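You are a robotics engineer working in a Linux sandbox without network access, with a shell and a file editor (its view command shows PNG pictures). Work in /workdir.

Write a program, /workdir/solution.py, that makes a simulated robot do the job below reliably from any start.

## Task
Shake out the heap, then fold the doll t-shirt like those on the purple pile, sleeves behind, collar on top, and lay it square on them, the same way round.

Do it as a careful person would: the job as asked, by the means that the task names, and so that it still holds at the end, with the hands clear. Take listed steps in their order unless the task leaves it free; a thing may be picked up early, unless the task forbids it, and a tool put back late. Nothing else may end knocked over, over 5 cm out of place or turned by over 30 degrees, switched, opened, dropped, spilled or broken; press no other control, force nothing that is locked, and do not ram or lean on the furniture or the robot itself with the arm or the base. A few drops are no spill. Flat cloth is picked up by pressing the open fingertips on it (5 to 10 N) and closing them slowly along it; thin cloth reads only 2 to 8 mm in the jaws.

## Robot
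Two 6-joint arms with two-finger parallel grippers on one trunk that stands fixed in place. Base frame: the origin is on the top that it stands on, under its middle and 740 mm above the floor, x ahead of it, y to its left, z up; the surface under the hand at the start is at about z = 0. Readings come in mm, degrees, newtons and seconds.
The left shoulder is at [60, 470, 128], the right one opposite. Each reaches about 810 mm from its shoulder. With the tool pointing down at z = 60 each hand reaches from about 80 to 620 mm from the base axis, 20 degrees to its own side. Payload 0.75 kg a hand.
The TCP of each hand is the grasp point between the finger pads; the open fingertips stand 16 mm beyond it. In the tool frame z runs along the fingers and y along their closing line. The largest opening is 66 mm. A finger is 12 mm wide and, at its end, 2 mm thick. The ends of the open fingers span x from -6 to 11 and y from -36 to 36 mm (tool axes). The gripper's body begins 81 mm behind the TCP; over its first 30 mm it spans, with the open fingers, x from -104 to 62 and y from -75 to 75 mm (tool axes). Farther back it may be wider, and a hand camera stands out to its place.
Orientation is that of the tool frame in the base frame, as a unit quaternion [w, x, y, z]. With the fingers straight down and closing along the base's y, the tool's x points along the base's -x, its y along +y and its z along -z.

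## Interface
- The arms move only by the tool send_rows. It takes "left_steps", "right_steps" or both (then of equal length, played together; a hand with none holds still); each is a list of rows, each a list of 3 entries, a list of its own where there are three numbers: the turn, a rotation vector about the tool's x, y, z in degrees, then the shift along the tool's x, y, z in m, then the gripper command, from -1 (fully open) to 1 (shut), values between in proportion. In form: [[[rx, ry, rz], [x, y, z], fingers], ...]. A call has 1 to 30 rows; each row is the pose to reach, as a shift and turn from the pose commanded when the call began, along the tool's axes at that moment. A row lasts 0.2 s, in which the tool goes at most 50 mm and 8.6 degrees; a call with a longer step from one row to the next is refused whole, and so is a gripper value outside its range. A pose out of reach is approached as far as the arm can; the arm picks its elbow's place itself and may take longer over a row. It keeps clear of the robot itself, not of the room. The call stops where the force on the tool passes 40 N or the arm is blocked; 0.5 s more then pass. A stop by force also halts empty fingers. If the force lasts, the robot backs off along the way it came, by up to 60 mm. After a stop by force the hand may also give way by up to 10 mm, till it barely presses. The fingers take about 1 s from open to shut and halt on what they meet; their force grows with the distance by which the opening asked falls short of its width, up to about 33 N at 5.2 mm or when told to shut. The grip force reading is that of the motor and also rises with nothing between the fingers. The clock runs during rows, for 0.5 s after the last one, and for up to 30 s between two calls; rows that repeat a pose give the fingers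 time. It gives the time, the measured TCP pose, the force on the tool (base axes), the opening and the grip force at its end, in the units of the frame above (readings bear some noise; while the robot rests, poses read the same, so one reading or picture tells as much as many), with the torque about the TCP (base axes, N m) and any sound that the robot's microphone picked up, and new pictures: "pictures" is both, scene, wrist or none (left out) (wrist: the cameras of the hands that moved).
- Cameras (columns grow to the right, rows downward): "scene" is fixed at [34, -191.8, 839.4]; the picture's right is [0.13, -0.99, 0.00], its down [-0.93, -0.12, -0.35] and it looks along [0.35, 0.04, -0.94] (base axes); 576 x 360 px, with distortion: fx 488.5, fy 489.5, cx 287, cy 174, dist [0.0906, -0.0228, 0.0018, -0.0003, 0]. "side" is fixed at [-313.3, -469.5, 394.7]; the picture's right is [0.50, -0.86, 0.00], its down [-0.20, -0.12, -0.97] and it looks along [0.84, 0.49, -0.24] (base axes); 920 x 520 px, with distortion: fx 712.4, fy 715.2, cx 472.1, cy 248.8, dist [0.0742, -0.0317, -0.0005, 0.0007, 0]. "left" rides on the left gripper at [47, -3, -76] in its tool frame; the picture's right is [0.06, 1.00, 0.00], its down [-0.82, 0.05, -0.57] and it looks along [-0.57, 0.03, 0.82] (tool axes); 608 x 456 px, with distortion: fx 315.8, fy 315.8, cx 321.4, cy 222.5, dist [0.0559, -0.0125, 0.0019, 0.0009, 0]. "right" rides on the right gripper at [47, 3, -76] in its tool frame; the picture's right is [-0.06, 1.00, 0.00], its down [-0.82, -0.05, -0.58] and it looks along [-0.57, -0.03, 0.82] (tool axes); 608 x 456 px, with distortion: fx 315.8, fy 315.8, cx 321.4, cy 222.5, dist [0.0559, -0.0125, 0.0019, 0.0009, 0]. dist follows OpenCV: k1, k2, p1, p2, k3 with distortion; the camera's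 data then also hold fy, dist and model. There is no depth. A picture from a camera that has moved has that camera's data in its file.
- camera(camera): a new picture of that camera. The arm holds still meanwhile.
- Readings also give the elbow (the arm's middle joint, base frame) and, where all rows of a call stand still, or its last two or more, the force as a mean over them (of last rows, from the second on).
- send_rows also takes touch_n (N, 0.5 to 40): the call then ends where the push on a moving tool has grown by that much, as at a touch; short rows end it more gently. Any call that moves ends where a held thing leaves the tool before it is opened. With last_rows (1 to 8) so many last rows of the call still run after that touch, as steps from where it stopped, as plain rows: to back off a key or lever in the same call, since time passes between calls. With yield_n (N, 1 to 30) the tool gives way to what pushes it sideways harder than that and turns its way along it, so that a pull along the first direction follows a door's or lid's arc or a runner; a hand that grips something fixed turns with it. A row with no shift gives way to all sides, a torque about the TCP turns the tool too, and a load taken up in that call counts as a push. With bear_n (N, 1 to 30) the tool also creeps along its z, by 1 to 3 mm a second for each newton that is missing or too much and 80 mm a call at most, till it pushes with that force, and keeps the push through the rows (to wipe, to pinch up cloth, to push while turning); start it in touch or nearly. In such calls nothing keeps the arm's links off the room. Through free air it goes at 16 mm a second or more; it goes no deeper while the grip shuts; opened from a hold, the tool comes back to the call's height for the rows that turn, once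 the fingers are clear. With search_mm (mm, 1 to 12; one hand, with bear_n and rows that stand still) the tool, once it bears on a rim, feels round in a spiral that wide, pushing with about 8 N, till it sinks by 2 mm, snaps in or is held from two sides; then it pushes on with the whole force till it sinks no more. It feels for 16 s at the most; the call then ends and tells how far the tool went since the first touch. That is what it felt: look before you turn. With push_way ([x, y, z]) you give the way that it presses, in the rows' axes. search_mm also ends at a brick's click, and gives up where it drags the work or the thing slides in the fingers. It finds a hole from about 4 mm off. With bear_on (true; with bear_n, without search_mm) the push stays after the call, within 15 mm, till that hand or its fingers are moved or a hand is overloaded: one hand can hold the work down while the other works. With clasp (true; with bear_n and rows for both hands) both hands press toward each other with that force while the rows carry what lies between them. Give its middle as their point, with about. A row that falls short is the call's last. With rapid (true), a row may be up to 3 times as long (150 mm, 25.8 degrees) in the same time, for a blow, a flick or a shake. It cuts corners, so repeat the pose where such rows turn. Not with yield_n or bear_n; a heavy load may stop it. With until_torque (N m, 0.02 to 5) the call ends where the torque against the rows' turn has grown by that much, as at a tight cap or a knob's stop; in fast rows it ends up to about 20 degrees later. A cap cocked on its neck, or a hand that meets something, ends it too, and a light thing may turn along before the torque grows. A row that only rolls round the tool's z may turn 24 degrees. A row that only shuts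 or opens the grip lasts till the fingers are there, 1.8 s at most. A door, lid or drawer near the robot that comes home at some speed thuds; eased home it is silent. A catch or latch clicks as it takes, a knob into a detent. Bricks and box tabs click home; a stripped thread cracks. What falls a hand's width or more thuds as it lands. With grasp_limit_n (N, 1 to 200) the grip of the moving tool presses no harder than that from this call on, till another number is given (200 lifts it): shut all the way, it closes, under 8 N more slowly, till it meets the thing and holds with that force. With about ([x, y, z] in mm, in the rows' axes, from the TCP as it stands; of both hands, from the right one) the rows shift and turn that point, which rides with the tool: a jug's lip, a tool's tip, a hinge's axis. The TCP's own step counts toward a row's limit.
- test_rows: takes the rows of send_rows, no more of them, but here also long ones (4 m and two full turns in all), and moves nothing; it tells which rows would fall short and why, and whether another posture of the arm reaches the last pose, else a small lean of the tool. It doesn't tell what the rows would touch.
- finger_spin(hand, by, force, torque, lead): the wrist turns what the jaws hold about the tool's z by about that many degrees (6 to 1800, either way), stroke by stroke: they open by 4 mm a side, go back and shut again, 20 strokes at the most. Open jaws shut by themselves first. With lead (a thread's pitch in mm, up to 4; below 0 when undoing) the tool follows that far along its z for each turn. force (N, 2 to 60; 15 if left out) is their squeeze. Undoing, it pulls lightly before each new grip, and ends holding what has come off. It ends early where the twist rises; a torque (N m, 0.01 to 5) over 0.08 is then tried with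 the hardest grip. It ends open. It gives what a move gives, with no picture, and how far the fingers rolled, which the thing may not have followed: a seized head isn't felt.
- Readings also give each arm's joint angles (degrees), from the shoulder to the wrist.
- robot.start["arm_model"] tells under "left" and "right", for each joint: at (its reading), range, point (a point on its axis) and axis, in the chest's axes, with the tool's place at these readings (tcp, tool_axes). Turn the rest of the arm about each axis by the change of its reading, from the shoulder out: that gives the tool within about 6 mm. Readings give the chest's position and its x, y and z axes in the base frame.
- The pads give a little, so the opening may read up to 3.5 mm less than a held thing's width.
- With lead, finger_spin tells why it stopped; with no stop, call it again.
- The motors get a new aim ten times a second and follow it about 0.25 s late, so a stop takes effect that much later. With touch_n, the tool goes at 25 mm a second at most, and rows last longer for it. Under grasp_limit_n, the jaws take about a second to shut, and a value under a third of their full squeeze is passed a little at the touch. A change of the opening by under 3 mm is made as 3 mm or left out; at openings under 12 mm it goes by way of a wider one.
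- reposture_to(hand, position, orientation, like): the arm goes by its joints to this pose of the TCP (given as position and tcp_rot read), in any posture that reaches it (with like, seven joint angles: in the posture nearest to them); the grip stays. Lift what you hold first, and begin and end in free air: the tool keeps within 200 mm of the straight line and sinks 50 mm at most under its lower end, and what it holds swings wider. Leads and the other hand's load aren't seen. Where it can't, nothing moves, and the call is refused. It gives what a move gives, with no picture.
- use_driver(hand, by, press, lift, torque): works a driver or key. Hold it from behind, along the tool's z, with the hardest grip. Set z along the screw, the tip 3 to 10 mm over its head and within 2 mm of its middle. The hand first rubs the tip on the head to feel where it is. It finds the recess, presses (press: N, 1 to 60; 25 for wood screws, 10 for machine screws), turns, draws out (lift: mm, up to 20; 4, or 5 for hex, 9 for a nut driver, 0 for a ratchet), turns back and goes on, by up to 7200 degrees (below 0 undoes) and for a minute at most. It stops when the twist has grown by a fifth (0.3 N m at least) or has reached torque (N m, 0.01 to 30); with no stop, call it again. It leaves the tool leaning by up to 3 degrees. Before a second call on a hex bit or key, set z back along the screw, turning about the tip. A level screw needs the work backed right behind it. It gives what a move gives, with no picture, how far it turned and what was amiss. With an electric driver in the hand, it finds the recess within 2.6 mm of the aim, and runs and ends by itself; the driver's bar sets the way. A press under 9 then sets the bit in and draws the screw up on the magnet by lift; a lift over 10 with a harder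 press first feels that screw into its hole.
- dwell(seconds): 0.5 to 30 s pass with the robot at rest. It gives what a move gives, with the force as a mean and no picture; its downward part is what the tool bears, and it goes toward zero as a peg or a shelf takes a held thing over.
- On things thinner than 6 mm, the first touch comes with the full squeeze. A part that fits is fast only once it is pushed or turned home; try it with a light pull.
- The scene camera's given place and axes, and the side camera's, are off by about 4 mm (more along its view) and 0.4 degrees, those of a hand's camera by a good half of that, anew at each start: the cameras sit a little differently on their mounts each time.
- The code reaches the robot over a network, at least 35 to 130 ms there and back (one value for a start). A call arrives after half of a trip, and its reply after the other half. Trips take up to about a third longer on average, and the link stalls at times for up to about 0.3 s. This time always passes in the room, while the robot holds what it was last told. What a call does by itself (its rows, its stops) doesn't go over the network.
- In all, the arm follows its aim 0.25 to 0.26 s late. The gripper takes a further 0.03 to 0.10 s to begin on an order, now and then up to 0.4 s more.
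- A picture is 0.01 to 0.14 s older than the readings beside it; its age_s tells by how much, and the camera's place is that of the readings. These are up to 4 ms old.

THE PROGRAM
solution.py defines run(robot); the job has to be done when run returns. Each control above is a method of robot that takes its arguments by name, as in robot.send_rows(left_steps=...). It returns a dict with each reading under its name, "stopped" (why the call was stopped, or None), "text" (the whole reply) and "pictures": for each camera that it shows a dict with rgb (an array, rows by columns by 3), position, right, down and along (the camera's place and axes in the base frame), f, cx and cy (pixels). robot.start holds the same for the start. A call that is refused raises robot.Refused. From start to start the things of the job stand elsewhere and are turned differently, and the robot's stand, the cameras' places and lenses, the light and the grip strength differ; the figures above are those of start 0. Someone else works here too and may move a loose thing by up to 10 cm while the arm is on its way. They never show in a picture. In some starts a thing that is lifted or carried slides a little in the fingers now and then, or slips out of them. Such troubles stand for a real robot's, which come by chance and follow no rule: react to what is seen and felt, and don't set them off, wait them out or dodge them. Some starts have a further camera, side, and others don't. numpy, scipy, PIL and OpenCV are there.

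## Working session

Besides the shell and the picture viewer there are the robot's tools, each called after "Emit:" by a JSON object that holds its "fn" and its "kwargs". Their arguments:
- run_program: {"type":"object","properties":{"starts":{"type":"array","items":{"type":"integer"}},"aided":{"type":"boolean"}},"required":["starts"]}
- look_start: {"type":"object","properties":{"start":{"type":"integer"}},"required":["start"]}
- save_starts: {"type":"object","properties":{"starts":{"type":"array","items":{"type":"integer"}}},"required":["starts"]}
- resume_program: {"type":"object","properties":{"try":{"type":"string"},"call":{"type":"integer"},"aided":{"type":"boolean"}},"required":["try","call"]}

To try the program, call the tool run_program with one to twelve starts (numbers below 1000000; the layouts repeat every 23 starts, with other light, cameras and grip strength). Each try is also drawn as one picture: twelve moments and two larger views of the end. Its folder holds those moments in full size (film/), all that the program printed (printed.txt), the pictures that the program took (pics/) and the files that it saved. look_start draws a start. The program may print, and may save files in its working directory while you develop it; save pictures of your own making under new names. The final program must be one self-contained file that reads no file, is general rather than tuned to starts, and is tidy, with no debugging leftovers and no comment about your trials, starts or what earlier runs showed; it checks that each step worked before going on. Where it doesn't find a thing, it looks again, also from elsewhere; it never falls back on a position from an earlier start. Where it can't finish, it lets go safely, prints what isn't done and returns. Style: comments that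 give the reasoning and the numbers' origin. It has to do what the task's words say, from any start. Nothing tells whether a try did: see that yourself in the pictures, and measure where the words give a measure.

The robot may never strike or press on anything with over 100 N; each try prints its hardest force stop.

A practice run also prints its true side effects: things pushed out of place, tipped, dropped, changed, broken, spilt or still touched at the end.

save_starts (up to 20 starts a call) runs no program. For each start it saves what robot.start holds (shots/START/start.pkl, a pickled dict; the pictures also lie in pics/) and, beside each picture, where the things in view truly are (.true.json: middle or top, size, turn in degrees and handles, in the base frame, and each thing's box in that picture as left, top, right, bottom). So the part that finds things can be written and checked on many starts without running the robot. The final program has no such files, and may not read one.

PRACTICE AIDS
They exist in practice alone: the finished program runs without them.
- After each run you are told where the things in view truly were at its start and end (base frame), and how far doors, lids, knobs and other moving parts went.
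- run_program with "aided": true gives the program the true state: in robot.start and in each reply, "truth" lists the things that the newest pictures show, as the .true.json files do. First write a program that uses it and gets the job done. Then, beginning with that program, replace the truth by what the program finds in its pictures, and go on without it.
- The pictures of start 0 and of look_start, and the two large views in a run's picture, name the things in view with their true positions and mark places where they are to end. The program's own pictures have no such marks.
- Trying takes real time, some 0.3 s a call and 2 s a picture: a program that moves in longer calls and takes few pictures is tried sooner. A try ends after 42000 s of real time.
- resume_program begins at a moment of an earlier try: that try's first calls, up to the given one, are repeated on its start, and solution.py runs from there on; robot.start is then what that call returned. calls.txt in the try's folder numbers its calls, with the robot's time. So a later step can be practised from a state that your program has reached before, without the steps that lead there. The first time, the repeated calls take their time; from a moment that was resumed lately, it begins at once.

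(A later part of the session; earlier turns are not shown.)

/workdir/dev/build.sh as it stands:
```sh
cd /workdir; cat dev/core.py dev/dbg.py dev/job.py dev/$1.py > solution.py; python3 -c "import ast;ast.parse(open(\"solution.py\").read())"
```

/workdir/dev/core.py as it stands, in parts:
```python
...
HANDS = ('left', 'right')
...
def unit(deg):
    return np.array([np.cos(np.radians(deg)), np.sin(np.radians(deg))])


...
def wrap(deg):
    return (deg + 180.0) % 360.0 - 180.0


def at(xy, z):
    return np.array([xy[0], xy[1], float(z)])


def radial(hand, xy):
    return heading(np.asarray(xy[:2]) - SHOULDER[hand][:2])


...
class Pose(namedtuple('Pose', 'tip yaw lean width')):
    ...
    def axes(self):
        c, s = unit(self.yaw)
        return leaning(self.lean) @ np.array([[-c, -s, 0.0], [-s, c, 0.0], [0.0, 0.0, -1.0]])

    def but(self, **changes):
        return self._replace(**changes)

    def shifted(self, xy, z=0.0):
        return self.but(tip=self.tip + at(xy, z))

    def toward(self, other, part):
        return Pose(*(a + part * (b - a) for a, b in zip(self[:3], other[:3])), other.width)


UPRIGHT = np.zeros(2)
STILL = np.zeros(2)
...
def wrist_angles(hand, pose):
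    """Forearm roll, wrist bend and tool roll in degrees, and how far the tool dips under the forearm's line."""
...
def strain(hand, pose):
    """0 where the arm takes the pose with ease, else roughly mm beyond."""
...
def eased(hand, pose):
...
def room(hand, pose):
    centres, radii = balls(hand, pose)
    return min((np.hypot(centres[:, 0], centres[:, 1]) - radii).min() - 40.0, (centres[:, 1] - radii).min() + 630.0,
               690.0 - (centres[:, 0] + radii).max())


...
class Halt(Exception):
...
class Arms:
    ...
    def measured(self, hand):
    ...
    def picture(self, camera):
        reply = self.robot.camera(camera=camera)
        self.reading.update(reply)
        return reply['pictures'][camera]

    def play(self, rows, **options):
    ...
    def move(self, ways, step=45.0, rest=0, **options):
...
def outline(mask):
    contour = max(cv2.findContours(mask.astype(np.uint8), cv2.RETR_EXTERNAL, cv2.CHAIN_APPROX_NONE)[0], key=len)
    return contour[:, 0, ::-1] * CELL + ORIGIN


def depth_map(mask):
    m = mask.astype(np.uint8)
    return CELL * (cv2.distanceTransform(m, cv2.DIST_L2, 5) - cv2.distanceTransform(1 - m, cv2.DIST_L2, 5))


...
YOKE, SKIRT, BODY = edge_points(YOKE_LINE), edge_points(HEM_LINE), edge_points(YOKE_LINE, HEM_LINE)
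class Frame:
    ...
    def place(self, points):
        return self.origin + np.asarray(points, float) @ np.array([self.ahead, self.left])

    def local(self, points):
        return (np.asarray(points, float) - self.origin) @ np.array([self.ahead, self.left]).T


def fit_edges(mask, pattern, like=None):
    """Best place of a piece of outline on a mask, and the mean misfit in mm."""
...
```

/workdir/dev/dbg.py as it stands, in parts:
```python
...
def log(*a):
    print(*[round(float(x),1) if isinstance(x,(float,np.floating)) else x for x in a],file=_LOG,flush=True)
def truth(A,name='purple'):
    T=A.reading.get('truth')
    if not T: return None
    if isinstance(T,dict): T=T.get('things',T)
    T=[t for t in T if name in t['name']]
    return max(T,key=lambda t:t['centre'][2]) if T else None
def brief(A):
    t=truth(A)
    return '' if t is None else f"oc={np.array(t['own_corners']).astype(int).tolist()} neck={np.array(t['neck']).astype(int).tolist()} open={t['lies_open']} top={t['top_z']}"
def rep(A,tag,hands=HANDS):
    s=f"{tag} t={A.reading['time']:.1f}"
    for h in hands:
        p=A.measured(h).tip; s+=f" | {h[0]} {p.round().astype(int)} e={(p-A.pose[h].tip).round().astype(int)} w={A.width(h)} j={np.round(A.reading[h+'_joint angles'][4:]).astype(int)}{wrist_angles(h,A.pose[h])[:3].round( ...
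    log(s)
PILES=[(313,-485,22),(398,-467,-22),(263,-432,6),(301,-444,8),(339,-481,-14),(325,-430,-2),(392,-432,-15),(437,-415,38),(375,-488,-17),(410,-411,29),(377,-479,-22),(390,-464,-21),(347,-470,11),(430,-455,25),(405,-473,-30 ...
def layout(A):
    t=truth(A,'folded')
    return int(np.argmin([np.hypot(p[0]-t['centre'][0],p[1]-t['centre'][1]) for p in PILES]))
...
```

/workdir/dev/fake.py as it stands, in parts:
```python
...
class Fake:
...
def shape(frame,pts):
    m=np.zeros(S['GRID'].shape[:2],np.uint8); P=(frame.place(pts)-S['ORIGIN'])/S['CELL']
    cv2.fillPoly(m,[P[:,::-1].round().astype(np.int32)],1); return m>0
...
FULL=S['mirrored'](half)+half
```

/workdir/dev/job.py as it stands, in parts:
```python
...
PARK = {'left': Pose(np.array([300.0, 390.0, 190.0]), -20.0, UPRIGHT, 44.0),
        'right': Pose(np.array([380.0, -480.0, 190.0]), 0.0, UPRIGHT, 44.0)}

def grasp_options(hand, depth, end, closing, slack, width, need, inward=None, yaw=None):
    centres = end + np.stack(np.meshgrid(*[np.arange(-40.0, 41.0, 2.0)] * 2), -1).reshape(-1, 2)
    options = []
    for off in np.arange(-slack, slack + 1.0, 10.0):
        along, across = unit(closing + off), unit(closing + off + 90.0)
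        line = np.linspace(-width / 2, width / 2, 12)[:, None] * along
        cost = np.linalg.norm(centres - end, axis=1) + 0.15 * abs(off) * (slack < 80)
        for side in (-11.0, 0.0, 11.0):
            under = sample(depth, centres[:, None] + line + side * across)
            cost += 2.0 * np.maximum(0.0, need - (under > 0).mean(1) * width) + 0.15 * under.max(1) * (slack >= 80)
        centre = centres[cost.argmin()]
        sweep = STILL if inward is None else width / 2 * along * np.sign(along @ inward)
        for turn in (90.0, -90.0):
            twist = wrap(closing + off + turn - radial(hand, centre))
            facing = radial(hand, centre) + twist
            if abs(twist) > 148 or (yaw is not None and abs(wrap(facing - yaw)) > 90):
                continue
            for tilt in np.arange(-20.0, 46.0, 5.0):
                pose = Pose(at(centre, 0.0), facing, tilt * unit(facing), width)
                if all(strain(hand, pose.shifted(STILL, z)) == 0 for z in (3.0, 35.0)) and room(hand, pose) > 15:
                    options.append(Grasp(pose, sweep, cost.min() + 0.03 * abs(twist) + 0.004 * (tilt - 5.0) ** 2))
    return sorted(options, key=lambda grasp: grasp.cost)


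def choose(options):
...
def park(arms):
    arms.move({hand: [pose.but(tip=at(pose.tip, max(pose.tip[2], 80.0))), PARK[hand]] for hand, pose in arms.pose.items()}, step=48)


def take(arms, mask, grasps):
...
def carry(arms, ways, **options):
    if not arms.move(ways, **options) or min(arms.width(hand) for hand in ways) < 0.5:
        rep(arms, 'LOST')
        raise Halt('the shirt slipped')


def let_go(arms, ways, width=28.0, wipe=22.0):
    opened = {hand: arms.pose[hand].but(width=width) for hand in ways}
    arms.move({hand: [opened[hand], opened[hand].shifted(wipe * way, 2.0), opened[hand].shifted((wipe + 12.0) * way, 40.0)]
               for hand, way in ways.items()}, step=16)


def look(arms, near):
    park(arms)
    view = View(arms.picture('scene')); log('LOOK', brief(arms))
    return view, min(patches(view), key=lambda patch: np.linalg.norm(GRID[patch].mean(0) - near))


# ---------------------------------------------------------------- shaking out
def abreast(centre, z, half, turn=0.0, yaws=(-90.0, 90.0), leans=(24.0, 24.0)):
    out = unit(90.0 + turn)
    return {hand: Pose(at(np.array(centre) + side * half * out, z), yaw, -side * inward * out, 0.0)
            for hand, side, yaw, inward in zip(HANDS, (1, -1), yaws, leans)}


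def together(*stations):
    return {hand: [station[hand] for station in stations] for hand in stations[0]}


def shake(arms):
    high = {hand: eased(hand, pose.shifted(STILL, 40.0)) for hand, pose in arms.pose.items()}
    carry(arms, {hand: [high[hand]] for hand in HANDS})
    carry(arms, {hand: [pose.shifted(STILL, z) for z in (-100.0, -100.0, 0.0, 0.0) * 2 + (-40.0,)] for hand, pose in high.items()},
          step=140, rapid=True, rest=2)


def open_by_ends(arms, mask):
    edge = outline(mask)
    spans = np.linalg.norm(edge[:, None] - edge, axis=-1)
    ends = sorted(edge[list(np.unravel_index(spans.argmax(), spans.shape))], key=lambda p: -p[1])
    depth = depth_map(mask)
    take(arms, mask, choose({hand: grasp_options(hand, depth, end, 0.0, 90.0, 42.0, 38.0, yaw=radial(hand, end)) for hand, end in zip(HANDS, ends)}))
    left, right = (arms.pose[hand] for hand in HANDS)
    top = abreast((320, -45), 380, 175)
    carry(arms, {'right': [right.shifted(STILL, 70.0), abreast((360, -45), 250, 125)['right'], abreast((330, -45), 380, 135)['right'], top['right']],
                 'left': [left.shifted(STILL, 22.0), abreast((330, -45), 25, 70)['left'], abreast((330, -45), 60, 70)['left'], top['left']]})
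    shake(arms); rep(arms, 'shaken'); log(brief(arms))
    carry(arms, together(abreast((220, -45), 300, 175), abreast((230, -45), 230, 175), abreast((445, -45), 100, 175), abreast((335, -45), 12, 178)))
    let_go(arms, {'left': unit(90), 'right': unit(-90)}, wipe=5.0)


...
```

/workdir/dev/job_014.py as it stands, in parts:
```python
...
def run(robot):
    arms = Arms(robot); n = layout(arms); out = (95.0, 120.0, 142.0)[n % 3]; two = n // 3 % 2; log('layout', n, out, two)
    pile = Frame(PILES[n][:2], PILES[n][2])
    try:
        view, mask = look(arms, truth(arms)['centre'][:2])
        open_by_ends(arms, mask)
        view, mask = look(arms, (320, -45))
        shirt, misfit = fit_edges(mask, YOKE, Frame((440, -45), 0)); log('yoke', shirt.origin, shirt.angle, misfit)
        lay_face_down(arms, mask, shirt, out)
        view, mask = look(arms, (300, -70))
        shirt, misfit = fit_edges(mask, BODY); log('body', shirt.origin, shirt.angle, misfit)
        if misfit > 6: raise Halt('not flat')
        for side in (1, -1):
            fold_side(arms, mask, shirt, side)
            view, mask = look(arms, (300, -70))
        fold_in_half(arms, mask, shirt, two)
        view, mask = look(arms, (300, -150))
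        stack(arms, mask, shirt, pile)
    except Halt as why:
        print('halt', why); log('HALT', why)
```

Emit:
{"fn": "run_program", "kwargs": {"starts": [0,1,2,3,8,19], "aided": true}}

```text
start 0: the program ran to its end; ended at 16 s after 10 calls; force stops 0; side effects: none; picture: runs/018_start0/film.png
truly, at the start (base frame, mm): purple doll t-shirt middle [400.0, -124.0, 21.0], its own corners (two of the hem, then the upper outer ends) [[365.0, -219.0, 2.0], [409.0, -189.0, 21.0], [513.0, -172.0, 3.0], [336.0, -48.0, 1.0]], the middle of its top edge [491.0, -126.0, 8.0], 26% lying open; scrap tray middle [235.0, 200.0, 11.0], turned -86.0 degrees; blue eye middle [314.0, 317.0, 64.0], turned -90.0 degrees; folded doll t-shirt middle [313.0, -485.0, 30.0], turned -68.0 degrees; folded doll t-shirt middle [319.0, -473.0, 10.0], turned -70.0 degrees
truly, at the end (base frame, mm): purple doll t-shirt middle [400.0, -124.0, 21.0], its own corners (two of the hem, then the upper outer ends) [[365.0, -219.0, 2.0], [409.0, -189.0, 21.0], [513.0, -172.0, 3.0], [336.0, -48.0, 1.0]], the middle of its top edge [491.0, -126.0, 8.0], 26% lying open; folded doll t-shirt middle [316.0, -477.0, 30.0], turned -75.0 degrees; folded doll t-shirt middle [319.0, -470.0, 10.0], turned -71.0 degrees; scrap tray middle [235.0, 200.0, 11.0], turned -86.0 degrees; blue eye middle [314.0, 317.0, 64.0], turned -90.0 degrees

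start 1: the program ran to its end; ended at 16 s after 10 calls; force stops 0; side effects: none; picture: runs/018_start1/film.png
truly, at the start (base frame, mm): purple doll t-shirt middle [340.0, -197.0, 21.0], its own corners (two of the hem, then the upper outer ends) [[264.0, -264.0, 2.0], [317.0, -258.0, 21.0], [416.0, -293.0, 3.0], [320.0, -99.0, 1.0]], the middle of its top edge [419.0, -243.0, 8.0], 27% lying open; folded doll t-shirt middle [398.0, -467.0, 30.0], turned -112.0 degrees; folded doll t-shirt middle [406.0, -472.0, 10.0], turned -114.0 degrees; scrap tray middle [235.0, 200.0, 11.0], turned -86.0 degrees; blue eye middle [314.0, 317.0, 64.0], turned -90.0 degrees; blue eye middle [314.0, 353.0, 64.0], turned -90.0 degrees
truly, at the end (base frame, mm): purple doll t-shirt middle [340.0, -197.0, 21.0], its own corners (two of the hem, then the upper outer ends) [[264.0, -264.0, 2.0], [317.0, -258.0, 21.0], [416.0, -293.0, 3.0], [320.0, -99.0, 1.0]], the middle of its top edge [419.0, -243.0, 8.0], 27% lying open; folded doll t-shirt middle [443.0, -488.0, 30.0], turned -106.0 degrees; folded doll t-shirt middle [450.0, -498.0, 10.0], turned -109.0 degrees; scrap tray middle [235.0, 200.0, 11.0], turned -86.0 degrees; blue eye middle [314.0, 317.0, 64.0], turned -90.0 degrees; blue eye middle [314.0, 353.0, 64.0], turned -90.0 degrees

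start 2: the program ran to its end; ended at 15 s after 9 calls; force stops 0; side effects: none; picture: runs/018_start2/film.png
truly, at the start (base frame, mm): purple doll t-shirt middle [373.0, -123.0, 21.0], its own corners (two of the hem, then the upper outer ends) [[324.0, -210.0, 2.0], [371.0, -188.0, 21.0], [477.0, -189.0, 3.0], [323.0, -36.0, 1.0]], the middle of its top edge [463.0, -140.0, 8.0], 27% lying open; blue eye middle [314.0, 353.0, 64.0], turned -90.0 degrees; blue eye middle [314.0, 317.0, 64.0], turned -90.0 degrees; leaflet middle [589.0, 335.0, 133.0], turned -90.0 degrees; folded doll t-shirt middle [263.0, -432.0, 30.0], turned -84.0 degrees; folded doll t-shirt middle [273.0, -425.0, 10.0], turned -86.0 degrees; scrap tray middle [235.0, 200.0, 11.0], turned -86.0 degrees
truly, at the end (base frame, mm): purple doll t-shirt middle [373.0, -123.0, 21.0], its own corners (two of the hem, then the upper outer ends) [[324.0, -210.0, 2.0], [371.0, -188.0, 21.0], [477.0, -189.0, 3.0], [323.0, -36.0, 1.0]], the middle of its top edge [463.0, -140.0, 8.0], 27% lying open; folded doll t-shirt middle [253.0, -433.0, 30.0], turned -93.0 degrees; folded doll t-shirt middle [261.0, -434.0, 10.0], turned -94.0 degrees; blue eye middle [314.0, 353.0, 64.0], turned -90.0 degrees; blue eye middle [314.0, 317.0, 64.0], turned -90.0 degrees; leaflet middle [589.0, 335.0, 133.0], turned -90.0 degrees; scrap tray middle [235.0, 200.0, 11.0], turned -86.0 degrees

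start 3: the program ran to its end; ended at 15 s after 10 calls; force stops 0; side effects: none; picture: runs/018_start3/film.png
truly, at the start (base frame, mm): purple doll t-shirt middle [383.0, -135.0, 21.0], its own corners (two of the hem, then the upper outer ends) [[299.0, -189.0, 2.0], [351.0, -192.0, 21.0], [444.0, -242.0, 3.0], [380.0, -35.0, 1.0]], the middle of its top edge [455.0, -192.0, 8.0], 27% lying open; blue eye middle [314.0, 353.0, 64.0], turned -90.0 degrees; blue eye middle [314.0, 317.0, 64.0], turned -90.0 degrees; leaflet middle [589.0, 335.0, 133.0], turned -90.0 degrees; folded doll t-shirt middle [301.0, -444.0, 30.0], turned -82.0 degrees; folded doll t-shirt middle [311.0, -435.0, 10.0], turned -85.0 degrees; scrap tray middle [235.0, 200.0, 11.0], turned -86.0 degrees
truly, at the end (base frame, mm): purple doll t-shirt middle [383.0, -135.0, 21.0], its own corners (two of the hem, then the upper outer ends) [[299.0, -189.0, 2.0], [351.0, -192.0, 21.0], [444.0, -242.0, 3.0], [380.0, -35.0, 1.0]], the middle of its top edge [455.0, -192.0, 8.0], 27% lying open; folded doll t-shirt middle [307.0, -438.0, 30.0], turned -91.0 degrees; folded doll t-shirt middle [314.0, -440.0, 10.0], turned -92.0 degrees; blue eye middle [314.0, 353.0, 64.0], turned -90.0 degrees; blue eye middle [314.0, 317.0, 64.0], turned -90.0 degrees; leaflet middle [589.0, 335.0, 133.0], turned -90.0 degrees; scrap tray middle [235.0, 200.0, 11.0], turned -86.0 degrees

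start 8: the program ran to its end; ended at 13 s after 9 calls; force stops 0; side effects: none; picture: runs/018_start8/film.png
truly, at the start (base frame, mm): purple doll t-shirt middle [363.0, -123.0, 21.0], its own corners (two of the hem, then the upper outer ends) [[305.0, -205.0, 2.0], [355.0, -187.0, 21.0], [460.0, -198.0, 3.0], [321.0, -32.0, 1.0]], the middle of its top edge [451.0, -148.0, 8.0], 26% lying open; blue eye middle [314.0, 353.0, 64.0], turned -90.0 degrees; blue eye middle [314.0, 317.0, 64.0], turned -90.0 degrees; leaflet middle [589.0, 335.0, 133.0], turned -90.0 degrees; folded doll t-shirt middle [375.0, -488.0, 30.0], turned -107.0 degrees; folded doll t-shirt middle [383.0, -494.0, 10.0], turned -110.0 degrees; scrap tray middle [235.0, 200.0, 11.0], turned -86.0 degrees
truly, at the end (base frame, mm): purple doll t-shirt middle [363.0, -123.0, 21.0], its own corners (two of the hem, then the upper outer ends) [[305.0, -205.0, 2.0], [355.0, -187.0, 21.0], [460.0, -198.0, 3.0], [321.0, -32.0, 1.0]], the middle of its top edge [451.0, -148.0, 8.0], 26% lying open; folded doll t-shirt middle [372.0, -476.0, 30.0], turned -113.0 degrees; folded doll t-shirt middle [380.0, -491.0, 10.0], turned -113.0 degrees; blue eye middle [314.0, 353.0, 64.0], turned -90.0 degrees; blue eye middle [314.0, 317.0, 64.0], turned -90.0 degrees; leaflet middle [589.0, 335.0, 133.0], turned -90.0 degrees; scrap tray middle [235.0, 200.0, 11.0], turned -86.0 degrees

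start 19: the program ran to its end; ended at 17 s after 10 calls; force stops 0; side effects: none; picture: runs/018_start19/film.png
truly, at the start (base frame, mm): purple doll t-shirt middle [358.0, -210.0, 21.0], its own corners (two of the hem, then the upper outer ends) [[308.0, -297.0, 2.0], [356.0, -275.0, 21.0], [462.0, -276.0, 3.0], [309.0, -123.0, 1.0]], the middle of its top edge [448.0, -227.0, 8.0], 27% lying open; blue eye middle [314.0, 353.0, 64.0], turned -90.0 degrees; blue eye middle [314.0, 317.0, 64.0], turned -90.0 degrees; leaflet middle [589.0, 335.0, 133.0], turned -90.0 degrees; scrap tray middle [235.0, 200.0, 11.0], turned -86.0 degrees; folded doll t-shirt middle [444.0, -480.0, 30.0], turned -62.0 degrees; folded doll t-shirt middle [449.0, -470.0, 10.0], turned -65.0 degrees
truly, at the end (base frame, mm): purple doll t-shirt middle [358.0, -210.0, 21.0], its own corners (two of the hem, then the upper outer ends) [[308.0, -297.0, 2.0], [356.0, -275.0, 21.0], [462.0, -276.0, 3.0], [309.0, -123.0, 1.0]], the middle of its top edge [448.0, -227.0, 8.0], 27% lying open; folded doll t-shirt middle [464.0, -464.0, 30.0], turned -66.0 degrees; folded doll t-shirt middle [469.0, -454.0, 10.0], turned -68.0 degrees; blue eye middle [314.0, 353.0, 64.0], turned -90.0 degrees; blue eye middle [314.0, 317.0, 64.0], turned -90.0 degrees; leaflet middle [589.0, 335.0, 133.0], turned -90.0 degrees; scrap tray middle [235.0, 200.0, 11.0], turned -86.0 degrees
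```

```bash
cd /workdir; for f in runs/018*/log.txt; do echo $f; cut -c1-170 $f; done
```

```text
runs/018_start0/log.txt
PILES [([313.0, -485.0, 30.0], 22.0), ([319.0, -473.0, 10.0], 20.0)]
how 0
goal [ 323.9 -405.1] 2.0
pressed t=6.3 | r [ 315 -484   48] e=[2 1 7] w=66.0 j=[   0   55 -115][   0   54 -115]
slid t=9.1 | r [ 321 -408   36] e=[-2 -3  7] w=66.0 j=[  0  53 -79][  0  51 -78]
PILES [([310.0, -447.0, 30.0], 11.0), ([319.0, -467.0, 10.0], 18.0)]
down t=12.7 | r [ 291 -336   22] e=[ 2  1 10] w=66.0 j=[-25  67 -38][-26  66 -37]
pushed t=14.7 | r [ 282 -405   18] e=[1 2 6] w=66.0 j=[-34  57 -47][-34  56 -46]
[6.4, 7.7, -1.7]
PILES [([316.0, -477.0, 30.0], 15.0), ([319.0, -470.0, 10.0], 19.0)]
runs/018_start1/log.txt
PILES [([398.0, -467.0, 30.0], -22.0), ([406.0, -472.0, 10.0], -24.0)]
how 1
goal [ 461.3 -417.1] -2.0
pressed t=5.2 | r [ 397 -468   38] e=[-1 -1  7] w=65.9 j=[  0  56 -67][  0  55 -67]
slid t=8.0 | r [ 459 -426   33] e=[-3 -9  7] w=65.9 j=[  0  60 -81][  0  59 -80]
PILES [([458.0, -432.0, 30.0], -12.0), ([465.0, -438.0, 10.0], -15.0)]
down t=11.5 | r [ 480 -320   19] e=[-1  3  7] w=65.9 j=[-22  88 -43][-22  87 -43]
pushed t=14.1 | r [ 427 -389    7] e=[-3  0 -5] w=65.9 j=[-21  80 -37][-21  80 -36]
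[11.0, 5.5, -4.5]
PILES [([443.0, -488.0, 30.0], -16.0), ([450.0, -498.0, 10.0], -19.0)]
runs/018_start19/log.txt
PILES [([444.0, -480.0, 30.0], 28.0), ([449.0, -470.0, 10.0], 25.0)]
how 1
goal [ 446.5 -399.4] 8.0
pressed t=6.1 | r [ 445 -478   36] e=[1 2 7] w=66.1 j=[   0   59 -120][   0   58 -119]
slid t=8.9 | r [ 449 -410   33] e=[  2 -11   7] w=66.1 j=[  0  58 -89][  0  58 -88]
PILES [([446.0, -408.0, 30.0], 10.0), ([455.0, -398.0, 10.0], 8.0)]
down t=12.5 | r [ 427 -296   16] e=[0 2 4] w=66.1 j=[-27  74 -50][-27  74 -50]
pushed t=15.1 | r [ 403 -403    9] e=[-1  2 -3] w=66.1 j=[-38  54 -63][-39  53 -63]
[7.4, 5.4, -4.0]
PILES [([464.0, -464.0, 30.0], 24.0), ([469.0, -454.0, 10.0], 22.0)]
runs/018_start2/log.txt
PILES [([263.0, -432.0, 30.0], 6.0), ([273.0, -425.0, 10.0], 4.0)]
how 2
goal [ 295.5 -358.2] -14.0
goal [ 253.6 -342.5] 6.0
down t=4.2 | r [ 278 -537   19] e=[4 3 5] w=66.0 j=[-19  46 -87][-20  44 -87]
slid t=6.4 | r [ 263 -440   15] e=[-1 -4  1] w=66.0 j=[-18  51 -60][-17  51 -61]
[-6.5, -6.1, 3.1]
PILES [([241.0, -347.0, 30.0], 11.0), ([254.0, -358.0, 10.0], 9.0)]
down t=10.3 | r [ 221 -238   14] e=[1 0 2] w=66.0 j=[-17  75 -25][-17  75 -25]
pushed t=13.2 | r [ 254 -344   13] e=[0 4 1] w=66.0 j=[-22  67 -31][-22  67 -31]
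[3.8, 10.9, 0.4]
PILES [([253.0, -433.0, 30.0], -3.0), ([261.0, -434.0, 10.0], -4.0)]
runs/018_start3/log.txt
PILES [([301.0, -444.0, 30.0], 8.0), ([311.0, -435.0, 10.0], 5.0)]
how 0
goal [ 330.9 -369.1] -12.0
pressed t=5.7 | r [ 303 -444   49] e=[2 0 7] w=66.1 j=[  0  55 -92][  0  54 -92]
slid t=8.5 | r [ 329 -373   36] e=[-2 -4  7] w=65.8 j=[  0  54 -58][  0  52 -58]
PILES [([305.0, -428.0, 30.0], 4.0), ([314.0, -426.0, 10.0], 3.0)]
down t=11.9 | r [ 304 -313   24] e=[ 7  4 12] w=66.1 j=[-22  72 -34][-22  70 -33]
pushed t=13.7 | r [ 292 -360   16] e=[2 0 4] w=66.1 j=[-26  66 -38][-26  65 -37]
[5.7, 6.5, -2.8]
PILES [([307.0, -438.0, 30.0], -1.0), ([314.0, -440.0, 10.0], -2.0)]
runs/018_start8/log.txt
PILES [([375.0, -488.0, 30.0], -17.0), ([383.0, -494.0, 10.0], -20.0)]
how 2
goal [ 433.7 -432.8] 3.0
goal [ 401.3 -401.9] -17.0
   ROOM right 7.7 [ 343.  -592.7   70. ] 73.0 [ -4.1 -13.4]
down t=3.5 | r [ 345 -591   17] e=[2 2 3] w=65.9 j=[-17  51 -76][-18  51 -75]
   ROOM right -5.0 [ 346.9 -580.    14. ] 73.0 [ -4.1 -13.4]
slid t=5.7 | r [ 372 -496   16] e=[-2 -5  2] w=65.9 j=[-16  57 -59][-16  56 -59]
[-10.9, -3.4, 5.6]
PILES [([391.0, -400.0, 30.0], -12.0), ([396.0, -428.0, 10.0], -14.0)]
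down t=9.4 | r [ 416 -289   16] e=[2 2 4] w=65.9 j=[-19  85 -35][-19  84 -35]
pushed t=12.0 | r [ 399 -404    7] e=[-1  3 -5] w=65.9 j=[-23  75 -38][-23  74 -38]
[10.4, 5.8, -3.8]
PILES [([372.0, -476.0, 30.0], -23.0), ([380.0, -491.0, 10.0], -23.0)]
```

```bash
cd /workdir
python3 - <<'E'
s=open('dev/job.py').read()
a=s.index("def abreast"); b=s.index("def together")
s=s[:a]+'''def abreast(centre, z, half, turn=0.0, yaws=(-90.0, 90.0), leans=(24.0, 24.0)):
    out = unit(90.0 + turn)
    return {hand: Pose(at(np.array(centre) + side * half * out, z), yaw + turn, -side * inward * out, 0.0)
            for hand, side, yaw, inward in zip(HANDS, (1, -1), yaws, leans)}


'''+s[b:]
s=s[:s.index("def open_by_ends")]
s=s.replace("sweep = STILL if inward is None else width / 2 * along * np.sign(along @ inward)","sweep = 4.0 * along if inward is None else width / 2 * along * np.sign(along @ inward)")
s=s.replace('''                if all(strain(hand, pose.shifted(STILL, z)) == 0 for z in (3.0, 35.0)) and room(hand, pose) > 15:''',
'''                if (all(strain(hand, pose.shifted(STILL, z)) == 0 for z in (3.0, 35.0)) and room(hand, pose) > 15
                        and abs(wrist_angles(hand, pose)[2]) < 155):''')
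s=s.replace("'right': Pose(np.array([380.0, -480.0, 190.0]), 0.0, UPRIGHT, 44.0)}","'right': Pose(np.array([380.0, -480.0, 190.0]), 0.0, UPRIGHT, 44.0)}")
open('dev/job.py','w').write(s)
s=open('dev/core.py').read()
s=s.replace('''    def local(self, points):''','''    def toward(self, other, part):
        return Frame(self.origin + part * (other.origin - self.origin), self.angle + part * wrap(other.angle - self.angle))

    def local(self, points):''')
open('dev/core.py','w').write(s)
E
cat > dev/x3.py <<'E'
SPREAD = Frame((315.0, 100.0), 90.0)
BENCH = np.array([505.0, -50.0])


def open_by_ends(arms, mask, cross):
    edge = outline(mask)
    spans = np.linalg.norm(edge[:, None] - edge, axis=-1)
    ends = sorted(edge[list(np.unravel_index(spans.argmax(), spans.shape))], key=lambda p: -p[1])
    depth = depth_map(mask)
    take(arms, mask, choose({hand: grasp_options(hand, depth, end, 0.0, 90.0, 42.0, 38.0, yaw=radial(hand, end)) for hand, end in zip(HANDS, ends)}))
    left, right = (arms.pose[hand] for hand in HANDS)
    top = abreast((320, -45), 380, 172)
    carry(arms, {'right': [right.shifted(STILL, 70.0), abreast((360, -45), 250, 125)['right'], abreast((330, -45), 380, 125)['right'], top['right']],
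                 'left': [left.shifted(STILL, 22.0), abreast((330, -45), 25, 70)['left'], abreast((330, -45), 115, 75)['left'], top['left']]})
    shake(arms); rep(arms, 'shaken'); log(brief(arms))
    goal = SPREAD if cross else Frame((470.0, -45.0), 0.0)
    leans = (0.0, 0.0) if cross else (24.0, 24.0)
    way = [abreast((315, -70), 340, 172, turn, leans=(12.0, 12.0)) for turn in (30.0, 60.0)] if cross else []
    way += [abreast(goal.place([v, 0]), z, half, goal.angle, leans=leans) for v, z, half in ((-220, 300, 172), (-210, 230, 172), (5, 100, 172), (-105, 12, 176))]
    carry(arms, together(*way))
    let_go(arms, {'left': goal.left, 'right': -goal.left}, wipe=5.0)
    return goal


def edge_at(shirt, mask, across, end):
    edge = shirt.local(outline(mask))
    band = edge[np.abs(edge[:, 1] - across) < 5]
    if not len(band):
        raise Halt('no edge')
    return band[np.argmax(end * band[:, 0])]


def pull_hem(arms, mask, shirt):
    depth = depth_map(mask)
    ends = {hand: edge_at(shirt, mask, side * 85.0, -1) for hand, side in zip(HANDS, (1, -1))}; log('hem', ends)
    take(arms, mask, choose({hand: grasp_options(hand, depth, shirt.place(end), shirt.angle, 20.0, 40.0, 34.0, shirt.ahead) for hand, end in ends.items()}))
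    lean = -15.0 * shirt.ahead
    carry(arms, {hand: [arms.pose[hand].shifted(-10.0 * shirt.ahead, 28.0),
                        arms.pose[hand].shifted(-(ends[hand][0] + 338.0 + 38.0) * shirt.ahead, 24.0).but(lean=lean)] for hand in HANDS}, step=25)
    let_go(arms, {hand: -shirt.ahead for hand in HANDS}, 36.0, 6.0)


def lay_by_shoulders(arms, mask, shirt, out=120.0):
    depth = depth_map(mask)
    take(arms, mask, choose({hand: grasp_options(hand, depth, shirt.place(edge_at(shirt, mask, side * out, 1)), shirt.angle + side * 10.0, 20.0, 40.0, 32.0, -shirt.ahead, shirt.angle - 90.0)
                             for hand, side in zip(HANDS, (1, -1))}))
    half = np.linalg.norm(arms.pose['left'].tip[:2] - arms.pose['right'].tip[:2]) / 2 + 4.0
    yaws = (-80.0, -95.0)
    carry(arms, together({hand: pose.shifted(STILL, 70.0) for hand, pose in arms.pose.items()},
                         abreast((350, -45), 250, half, 0.0, yaws), abreast((320, -45), 380, half, 0.0, yaws)))
    shake(arms); rep(arms, 'shaken'); log(brief(arms))
    hang = 338.0 - 0.4 * (half - 20.0) - 28.0
    way = [abreast((315, -45 - turn), 375 - 0.4 * turn, half, turn, yaws, (20.0, 10.0)) for turn in (30.0, 60.0)]
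    way += [abreast(SPREAD.place([v, 0]), z, half, 90.0, yaws, leans) for v, z, leans in
            ((-325, hang + 45, (10.0, 0.0)), (-325, hang - 5, (10.0, 0.0)), (hang - 338 + 2, 14, (0.0, -28.0)))]
    carry(arms, together(*way)); rep(arms, 'laid')
    let_go(arms, {hand: SPREAD.ahead for hand in HANDS}, 36.0, 8.0)


def tuck(arms, mask, shirt, side, top):
    depth, out = depth_map(mask), side * shirt.left
    spots = {'left': (-42.0, 86.0), 'right': (-320.0, 80.0)}
    offsets = take(arms, mask, choose({hand: grasp_options(hand, depth, shirt.place([v, side * u]), shirt.angle + 90, 0.0, 40.0, 36.0, None, yaw)
                                       for (hand, (v, u)), yaw in zip(spots.items(), (-90.0, 90.0))}))
    ways = {}
    for hand, apart in zip(HANDS, (3.0, -3.0)):
        pose = arms.pose[hand]
        v, u = shirt.local(arms.measured(hand).tip[:2] - offsets[hand]); log(' from', hand, v, u)
        ways[hand] = [pose.but(tip=at(shirt.place([v + apart, u + side * du]) + offsets[hand], z), lean=pose.lean - roll * out)
                      for du, z, roll in ((-30, 40, 0), (-0.9 * top, 0.85 * top, 10), (-top - 10, top, 25), (-0.85 * top, 0.85 * top, 30), (-52, 55, 40), (-24, 24, 45), (-16, 16, 45))]
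    carry(arms, {hand: way[:3] for hand, way in ways.items()}, step=25)
    if 'side' in arms.robot.start['pictures']: arms.picture('side')
    carry(arms, {hand: way[3:] for hand, way in ways.items()}, step=20); rep(arms, 'tucked')
    slip_off(arms, {hand: out for hand in HANDS})


def slip_off(arms, backs, width=30.0):
    ways = {}
    for hand, back in backs.items():
        pose = arms.pose[hand]
        upper = pose.axes[:, 1] * np.sign(pose.axes[2, 1])
        opened = pose.but(tip=pose.tip + 0.4 * width * abs(upper[2]) * upper, width=width)
        ways[hand] = [opened, opened.shifted(28.0 * back, 14.0), opened.shifted(40.0 * back, 50.0)]
    arms.move(ways, step=12)


def piles(arms):
    T=arms.reading['truth']; T=T.get('things',T) if isinstance(T,dict) else T
    T=sorted([t for t in T if 'folded' in t['name']],key=lambda t:-t['centre'][2])
    log('PILES',[(t['centre'],t['yaw']+90) for t in T])
    return Frame(T[0]['centre'][:2],T[0]['yaw']+90)


def fetch(arms, pile, angle):
    goal = Frame(BENCH, angle)
    corner = Frame((BENCH[0] + 10, min(-390.0, pile.origin[1] + 50)), 0.0)
    frames = [pile.toward(corner, part) for part in np.linspace(0, 1, 9)] + [corner.toward(goal, part) for part in np.linspace(0, 1, 13)[1:]]
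    def on(f, z): return Pose(at(f.place([-20.0, -20.0]), z), f.angle + 45.0, UPRIGHT, 66.0)
    arms.move({'right': [on(pile, 130), on(pile, 48)]})
    arms.play({'right': [eased('right', on(pile, 48))] * 6}, bear_n=8.0); z = arms.pose['right'].tip[2]
    arms.play({'right': [eased('right', on(f, z)) for f in frames[1:] + frames[-1:]]}, bear_n=8.0); rep(arms, 'slid', ['right'])
    arms.move({'right': [on(goal, 120)]})


def fold_onto(arms, mask, shirt, pile):
    edge, depth = shirt.local(outline(mask)), depth_map(mask)
    crease = edge[:, 0].max() - 186.0
    band = edge[np.abs(edge[:, 0] - crease) < 10][:, 1]; log('strip', edge.min(0), edge.max(0), band.min(), band.max())
    spots = {'left': band.max() - 22.0, 'right': band.min() + 22.0}
    take(arms, mask, choose({hand: grasp_options(hand, depth, shirt.place([crease, u]), shirt.angle, 0.0, 44.0, 40.0, None, 0.0) for hand, u in spots.items()}))
    start = dict(arms.pose)
    held = Frame((start['left'].tip[:2] + start['right'].tip[:2]) / 2, shirt.angle)

    def station(frame, z, roll=0.0):
        turn = wrap(frame.angle - held.angle)
        turning = np.array([unit(turn), unit(turn + 90.0)])
        return {hand: Pose(at(frame.place(1.04 * held.local(pose.tip[:2])), z), pose.yaw + turn, pose.lean @ turning + roll * frame.ahead, 0.0) for hand, pose in start.items()}
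    def over(v): return Frame(pile.place([v, 0]), pile.angle)
    side = 'side' in arms.robot.start['pictures']
    carry(arms, together(station(held, 100), station(held, 235)), step=30, rest=2)
    if side: arms.picture('side')
    carry(arms, together(*[station(held.toward(over(70), part), 235, 20 * part) for part in (0.25, 0.5, 0.75, 1.0)]), step=30, rest=3)
    if side: arms.picture('side')
    carry(arms, together(*[station(over(v), z, roll) for v, z, roll in ((70, 195, 20), (10, 130, 30), (-45, 80, 40), (-70, 62, 40))]), step=20); rep(arms, 'laid')
    if side: arms.picture('side')
    slip_off(arms, {hand: -pile.ahead for hand in HANDS}, 36.0)


def run(robot):
    arms = Arms(robot); n = layout(arms); cross = n % 2; top = (110.0, 135.0)[n // 2 % 2]; log('layout', n, cross, top)
    home = Frame(PILES[n][:2], PILES[n][2])
    try:
        view, mask = look(arms, truth(arms)['centre'][:2])
        goal = open_by_ends(arms, mask, cross)
        near = goal.place([-150, 0])
        view, mask = look(arms, near)
        shirt, misfit = fit_edges(mask, YOKE, goal); log('yoke', shirt.origin, shirt.angle, misfit)
        if misfit > 5: raise Halt('no yoke')
        pull_hem(arms, mask, shirt)
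        view, mask = look(arms, near)
        if not cross:
            shirt, misfit = fit_edges(mask, YOKE, goal); log('yoke', shirt.origin, shirt.angle, misfit)
            lay_by_shoulders(arms, mask, shirt)
            view, mask = look(arms, (315, -70))
        shirt, misfit = fit_edges(mask, BODY); log('body', shirt.origin, shirt.angle, misfit)
        if misfit > 6: raise Halt('not flat')
        for side in (-1, 1):
            tuck(arms, mask, shirt, side, top)
            view, mask = look(arms, (315, -70))
        fetch(arms, home, 0.0)
        view, mask = look(arms, (315, -70))
        fold_onto(arms, mask, shirt, piles(arms))
        look(arms, BENCH); piles(arms)
    except Halt as why:
        print('halt', why); log('HALT', why)
E
cat > dev/f3.py <<'E'
from fake import *
import sys
n=int(sys.argv[1]); cross=int(sys.argv[2])
R=Fake(n); A=S['Arms'](R); F=S['Frame']; S['hand_offset']=lambda *a:(np.zeros(2),1.); park=lambda:S['park'](A)
park(); v=S['View'](R.start['pictures']['scene']); m=max(S['patches'](v),key=lambda p:S['GRID'][p].mean(0)[1])
g=S['open_by_ends'](A,m,cross); park()
SH=[(max(a,-215),b) for a,b in FULL]
S['pull_hem'](A,shape(g,SH),g); park()
if not cross: S['lay_by_shoulders'](A,shape(g,FULL),g); park()
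f=S['SPREAD']; P=S['PILES'][n]; P=F(P[:2],P[2])
for side in (-1,1): S['tuck'](A,shape(f,FULL),f,side,135.); park()
S['fetch'](A,P,0.); park()
S['fold_onto'](A,shape(f,[(0,80),(-338,76),(-338,-76),(0,-80)]),f,F(S['BENCH'],0)); park()
print('sim',R.t); print(open('log.txt').read())
E
sh dev/build.sh x3; cd dev; python3 f3.py 2 0 2>&1 | cut -c1-150 | grep -v -E "offset|^$"; python3 f3.py 7 1 2>&1 | cut -c1-150 | grep -E "NEAR|ROOM|ROLL|STRAIN|rror|Halt|hem"
```

```text
sim 143.6
 grasp left [318. -62.] -20.0 [14.1 -5.1] 26.3
 grasp right [ 470. -170.] 20.0 [-4.7 -1.7] 28.0
pinch t=9.4 | l [318 -56   3] e=[0 0 7] w=3 j=[ 0 86  0][ 12  64 -52] | r [ 469 -176    3] e=[0 0 7] w=3 j=[  0 113  35][ 1 74 15]
shaken t=18.6 | l [320 127 387] e=[0 0 7] w=3 j=[ 0 86  0][-18  92  41] | r [ 320 -217  387] e=[0 0 7] w=3 j=[  0 113  35][ 21 105 -50]
hem {'left': array([-214.,   89.]), 'right': array([-214.,  -81.])}
 grasp left [268.  44.] -90.0 [  0. -25.] 18.4
 grasp right [ 268. -126.] 90.0 [ 0. 30.] 19.4
pinch t=35.0 | l [287  47  10] e=[0 0 7] w=3 j=[ 0 86  0][-26  33  54] | r [ 286 -129   10] e=[0 0 7] w=3 j=[  0 113  35][ 47  29 -83]
   NEAR -71.8 [146.4  46.7  27.6] [ 146.2 -128.6   27.6]
   NEAR -61.3 [124.7  46.7  27. ] [ 124.4 -128.6   27. ]
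   NEAR -61.3 [106.7  46.7  80. ] [ 106.4 -128.6   80. ]
 grasp left [420.  68.] -70.0 [ 1.7 -4.7] 14.8
 grasp right [ 418. -158.] -100.0 [-0.9 -4.9] 18.8
pinch t=50.4 | l [399  63  10] e=[0 0 7] w=3 j=[ 0 86  0][-2 64 21] | r [ 396 -156   10] e=[0 0 7] w=3 j=[  0 113  35][ -3  67 146]
shaken t=57.0 | l [320  69 387] e=[0 0 7] w=3 j=[ 0 86  0][-17  81  28] | r [ 320 -159  387] e=[0 0 7] w=3 j=[  0 113  35][ 19  96 141]
   NEAR -21.0 [201.   36.4  14. ] [429.   36.4  14. ]
laid t=63.2 | l [201  36  21] e=[0 0 7] w=3 j=[ 0 86  0][  0  63 -82] | r [429  36  21] e=[0 0 7] w=3 j=[  0 113  35][-27  68  75]
   NEAR -24.2 [201.   56.4  54. ] [429.   56.4  54. ]
   NEAR -24.3 [201.   56.4  80. ] [429.   56.4  80. ]
 grasp left [401.  58.] -90.0 [ 0. -5.] 1.2
 grasp right [ 395. -220.] 90.0 [ 0. 10.] 1.7
pinch t=76.0 | l [395  60  10] e=[0 0 7] w=3 j=[ 0 86  0][-4 65 42] | r [ 389 -222   10] e=[0 0 7] w=3 j=[  0 113  35][ 11  48 -64]
 from left -39.7 -80.1
 from right -321.8 -73.6
tucked t=81.4 | l [379  63  23] e=[0 0 7] w=3 j=[ 0 86  0][-34  99  53] | r [ 373 -225   23] e=[0 0 7] w=3 j=[  0 113  35][ 26 100 -70]
 grasp left [229.  58.] -90.0 [ 0. -5.] 0.7
 grasp right [ 235. -220.] 90.0 [ 0. 10.] 1.1
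pinch t=95.0 | l [224  61  10] e=[0 0 7] w=3 j=[ 0 86  0][-2 52 24] | r [ 229 -222   10] e=[0 0 7] w=3 j=[  0 113  35][ 10  37 -47]
 from left -39.2 91.1
 from right -322.5 85.7
tucked t=100.4 | l [240  64  23] e=[0 0 7] w=3 j=[ 0 86  0][ 59  54 -36] | r [ 245 -225   23] e=[0 0 7] w=3 j=[  0 113  35][-65  43  42]
   ROOM left -9.0 [205.9  64.1  72. ] -90.0 [45. -5.]
   ROOM left -9.0 [205.9  64.1  80. ] -90.0 [45. -5.]
slid t=115.6 | r [485 -70  41] e=[0 0 7] w=66.0 j=[  0 113  35][ 0 82 -2]
strip [-338.  -81.] [ 0. 79.] -79.0 77.0
 grasp left [260. -86.] 0.0 [35.  0.] 5.7
 grasp right [372. -86.] -0.0 [-5.  0.] 1.9
pinch t=127.2 | l [259 -79  10] e=[0 0 7] w=3 j=[ 0 86  0][ 37  71 -94] | r [370 -84  10] e=[0 0 7] w=3 j=[  0 113  35][ 4 71 48]
   ROLL right 180.0 [ 432.3 -107.8   62. ] -90.0 [40.  5.]
laid t=138.0 | l [438   8  69] e=[0 0 7] w=3 j=[ 0 86  0][32 20  9] | r [ 432 -108   69] e=[0 0 7] w=3 j=[  0 113  35][ -49   40 -180]
   ROLL right 179.6 [ 411.4 -108.1   81.9] -90.0 [40.  5.]
   ROLL right 175.2 [ 399.4 -108.1  117.9] -90.0 [40.  5.]
   ROOM left -12.2 [122.  -5.  52.] 0.0 [0. 0.]
   ROOM left -12.2 [122.  -5.  80.] 0.0 [0. 0.]
hem {'left': array([-216.,   89.]), 'right': array([-216.,  -81.])}
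   ROOM left -9.0 [205.9  64.1  72. ] -90.0 [45. -5.]
   ROOM left -9.0 [205.9  64.1  80. ] -90.0 [45. -5.]
   ROLL right 180.0 [ 432.3 -107.8   62. ] -90.0 [40.  5.]
   ROLL right 179.6 [ 411.4 -108.1   81.9] -90.0 [40.  5.]
   ROLL right 175.2 [ 399.4 -108.1  117.9] -90.0 [40.  5.]
```

```bash
cd /workdir && python3 - <<'E'
s=open('dev/x3.py').read()
s=s.replace("shirt.angle, 20.0, 40.0, 34.0, shirt.ahead) for hand, end","shirt.angle, 20.0, 40.0, 34.0, shirt.ahead, shirt.angle - 90.0) for hand, end")
s=s.replace("    lean = -15.0 * shirt.ahead\n","").replace(".but(lean=lean)] for hand in HANDS}, step=25)","] for hand in HANDS}, step=25)")
s=s.replace("14, (0.0, -28.0)))]","14, (22.0, -20.0)))]")
s=s.replace("44.0, 40.0, None, 0.0) for hand, u","44.0, 40.0, None, 180.0) for hand, u")
s=s.replace("opened.shifted(28.0 * back, 14.0), opened.shifted(40.0 * back, 50.0)","opened.shifted(24.0 * back, 14.0), opened.shifted(26.0 * back, 50.0)")
open('dev/x3.py','w').write(s)
E
sh dev/build.sh x3; cd dev; python3 f3.py 2 0 2>&1 | cut -c1-150 | grep -E "NEAR|ROOM|ROLL|STRAIN|rror|Halt|laid"; python3 f3.py 7 1 2>&1 | cut -c1-150 | grep -E "NEAR|ROOM|ROLL|STRAIN|rror|Halt|grasp"
```

```text
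   ROLL right 159.1 [ 126.1 -125.1   27. ] -80.0 [0. 0.]
   ROLL right 162.1 [ 108.1 -125.1   67. ] -80.0 [0. 0.]
   ROLL right 162.1 [ 108.1 -125.1   80. ] -80.0 [0. 0.]
laid t=62.4 | l [201  36  21] e=[0 0 7] w=3 j=[ 0 86  0][  26   58 -106] | r [429  36  21] e=[0 0 7] w=3 j=[  0 113  35][-18  71  69]
   ROLL left 180.0 [448.  -13.3 235. ] -236.2 [ 28.6 -18.8]
   ROLL left 179.6 [450.2   7.8  71. ] -270.0 [ 40. -20.]
laid t=139.2 | l [438   8  69] e=[0 0 7] w=3 j=[ 0 86  0][ 48  30 176] | r [ 432 -108   69] e=[0 0 7] w=3 j=[  0 113  35][-26  19 -21]
   ROLL left 179.6 [419.6   8.8  99.7] -270.0 [ 40. -20.]
   ROLL left 177.5 [415.   20.4 119.9] -262.4 [ 38.8 -19.4]
 grasp left [ 360. -120.] -30.0 [ 26. -15.] 29.6
 grasp right [ 478. -270.] 90.0 [-0.  5.] 28.7
   ROOM left -12.2 [122.  -5.  52.] 0.0 [0. 0.]
   ROOM left -12.2 [122.  -5.  80.] 0.0 [0. 0.]
 grasp left [ 226. -104.] -0.0 [30. -0.] 20.7
 grasp right [ 396. -104.] 0.0 [5. 0.] 17.4
   STRAIN left 13.1 [ 225.2 -241.1   27. ] -0.0 [ 40.3 -44.3]
   STRAIN left 19.2 [ 225.2 -247.1   29. ] -0.0 [ 40.5 -45.3]
   STRAIN left 5.9 [ 225.2 -259.1   80. ] -0.0 [ 41.5 -49.7]
 grasp left [401.  58.] -90.0 [ 0. -5.] 1.2
 grasp right [ 395. -220.] 90.0 [ 0. 10.] 1.7
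 grasp left [229.  58.] -90.0 [ 0. -5.] 0.7
 grasp right [ 235. -220.] 90.0 [ 0. 10.] 1.1
 grasp left [260. -86.] -180.0 [20.  0.] 5.8
 grasp right [372. -86.] 180.0 [-30.   0.] 6.4
   ROLL left 180.0 [448.  -13.3 235. ] -236.2 [ 28.6 -18.8]
   ROLL left 179.6 [450.2   7.8  71. ] -270.0 [ 40. -20.]
   ROLL left 179.6 [419.6   8.8  99.7] -270.0 [ 40. -20.]
   ROLL left 177.5 [415.   20.4 119.9] -262.4 [ 38.8 -19.4]
```

```bash
cd /workdir && python3 - <<'E'
s=open('dev/x3.py').read()
s=s.replace("44.0, 40.0, None, 180.0) for hand, u","44.0, 40.0, None, 0.0) for hand, u")
s=s.replace("ends[hand][0] + 338.0 + 38.0","ends[hand][0] + (368.0 if shirt.angle > 45 else 335.0)")
s=s.replace("pose.lean @ turning + roll * frame.ahead, 0.0) for hand, pose in start.items()}","pose.lean @ turning + roll * frame.ahead - turn / 90 * (hand == 'right') * 24 * frame.left, 0.0) for hand, pose in start.items()}")
s=s.replace("(-45, 80, 40), (-70, 62, 40)","(-45, 80, 35), (-70, 62, 35)")
s=s.replace("half, goal.angle, leans=leans)","half, goal.angle, leans=leans)").replace("leans = (0.0, 0.0) if cross","leans = (-8.0, 0.0) if cross")
open('dev/x3.py','w').write(s)
E
sh dev/build.sh x3; cd dev; python3 f3.py 2 0 2>&1 | cut -c1-150 | grep -E "NEAR|ROOM|ROLL|STRAIN|rror|Halt|laid"; python3 f3.py 7 1 2>&1 | cut -c1-150 | grep -E "NEAR|ROOM|ROLL|STRAIN|rror|Halt"
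```

```text
   ROLL right 155.5 [ 149.1 -125.1   67. ] -80.0 [0. 0.]
   ROLL right 155.5 [ 149.1 -125.1   80. ] -80.0 [0. 0.]
laid t=62.0 | l [201  36  21] e=[0 0 7] w=3 j=[ 0 86  0][  26   58 -106] | r [429  36  21] e=[0 0 7] w=3 j=[  0 113  35][-18  71  69]
laid t=136.4 | l [438   8  69] e=[0 0 7] w=3 j=[ 0 86  0][22 16 18] | r [ 432 -108   69] e=[0 0 7] w=3 j=[  0 113  35][-16  17 149]
   STRAIN left 2.3 [ 225.2 -233.1   27. ] -0.0 [ 40.2 -43.3]
   STRAIN left 7.9 [ 225.2 -239.1   29. ] -0.0 [ 40.4 -44.3]
```

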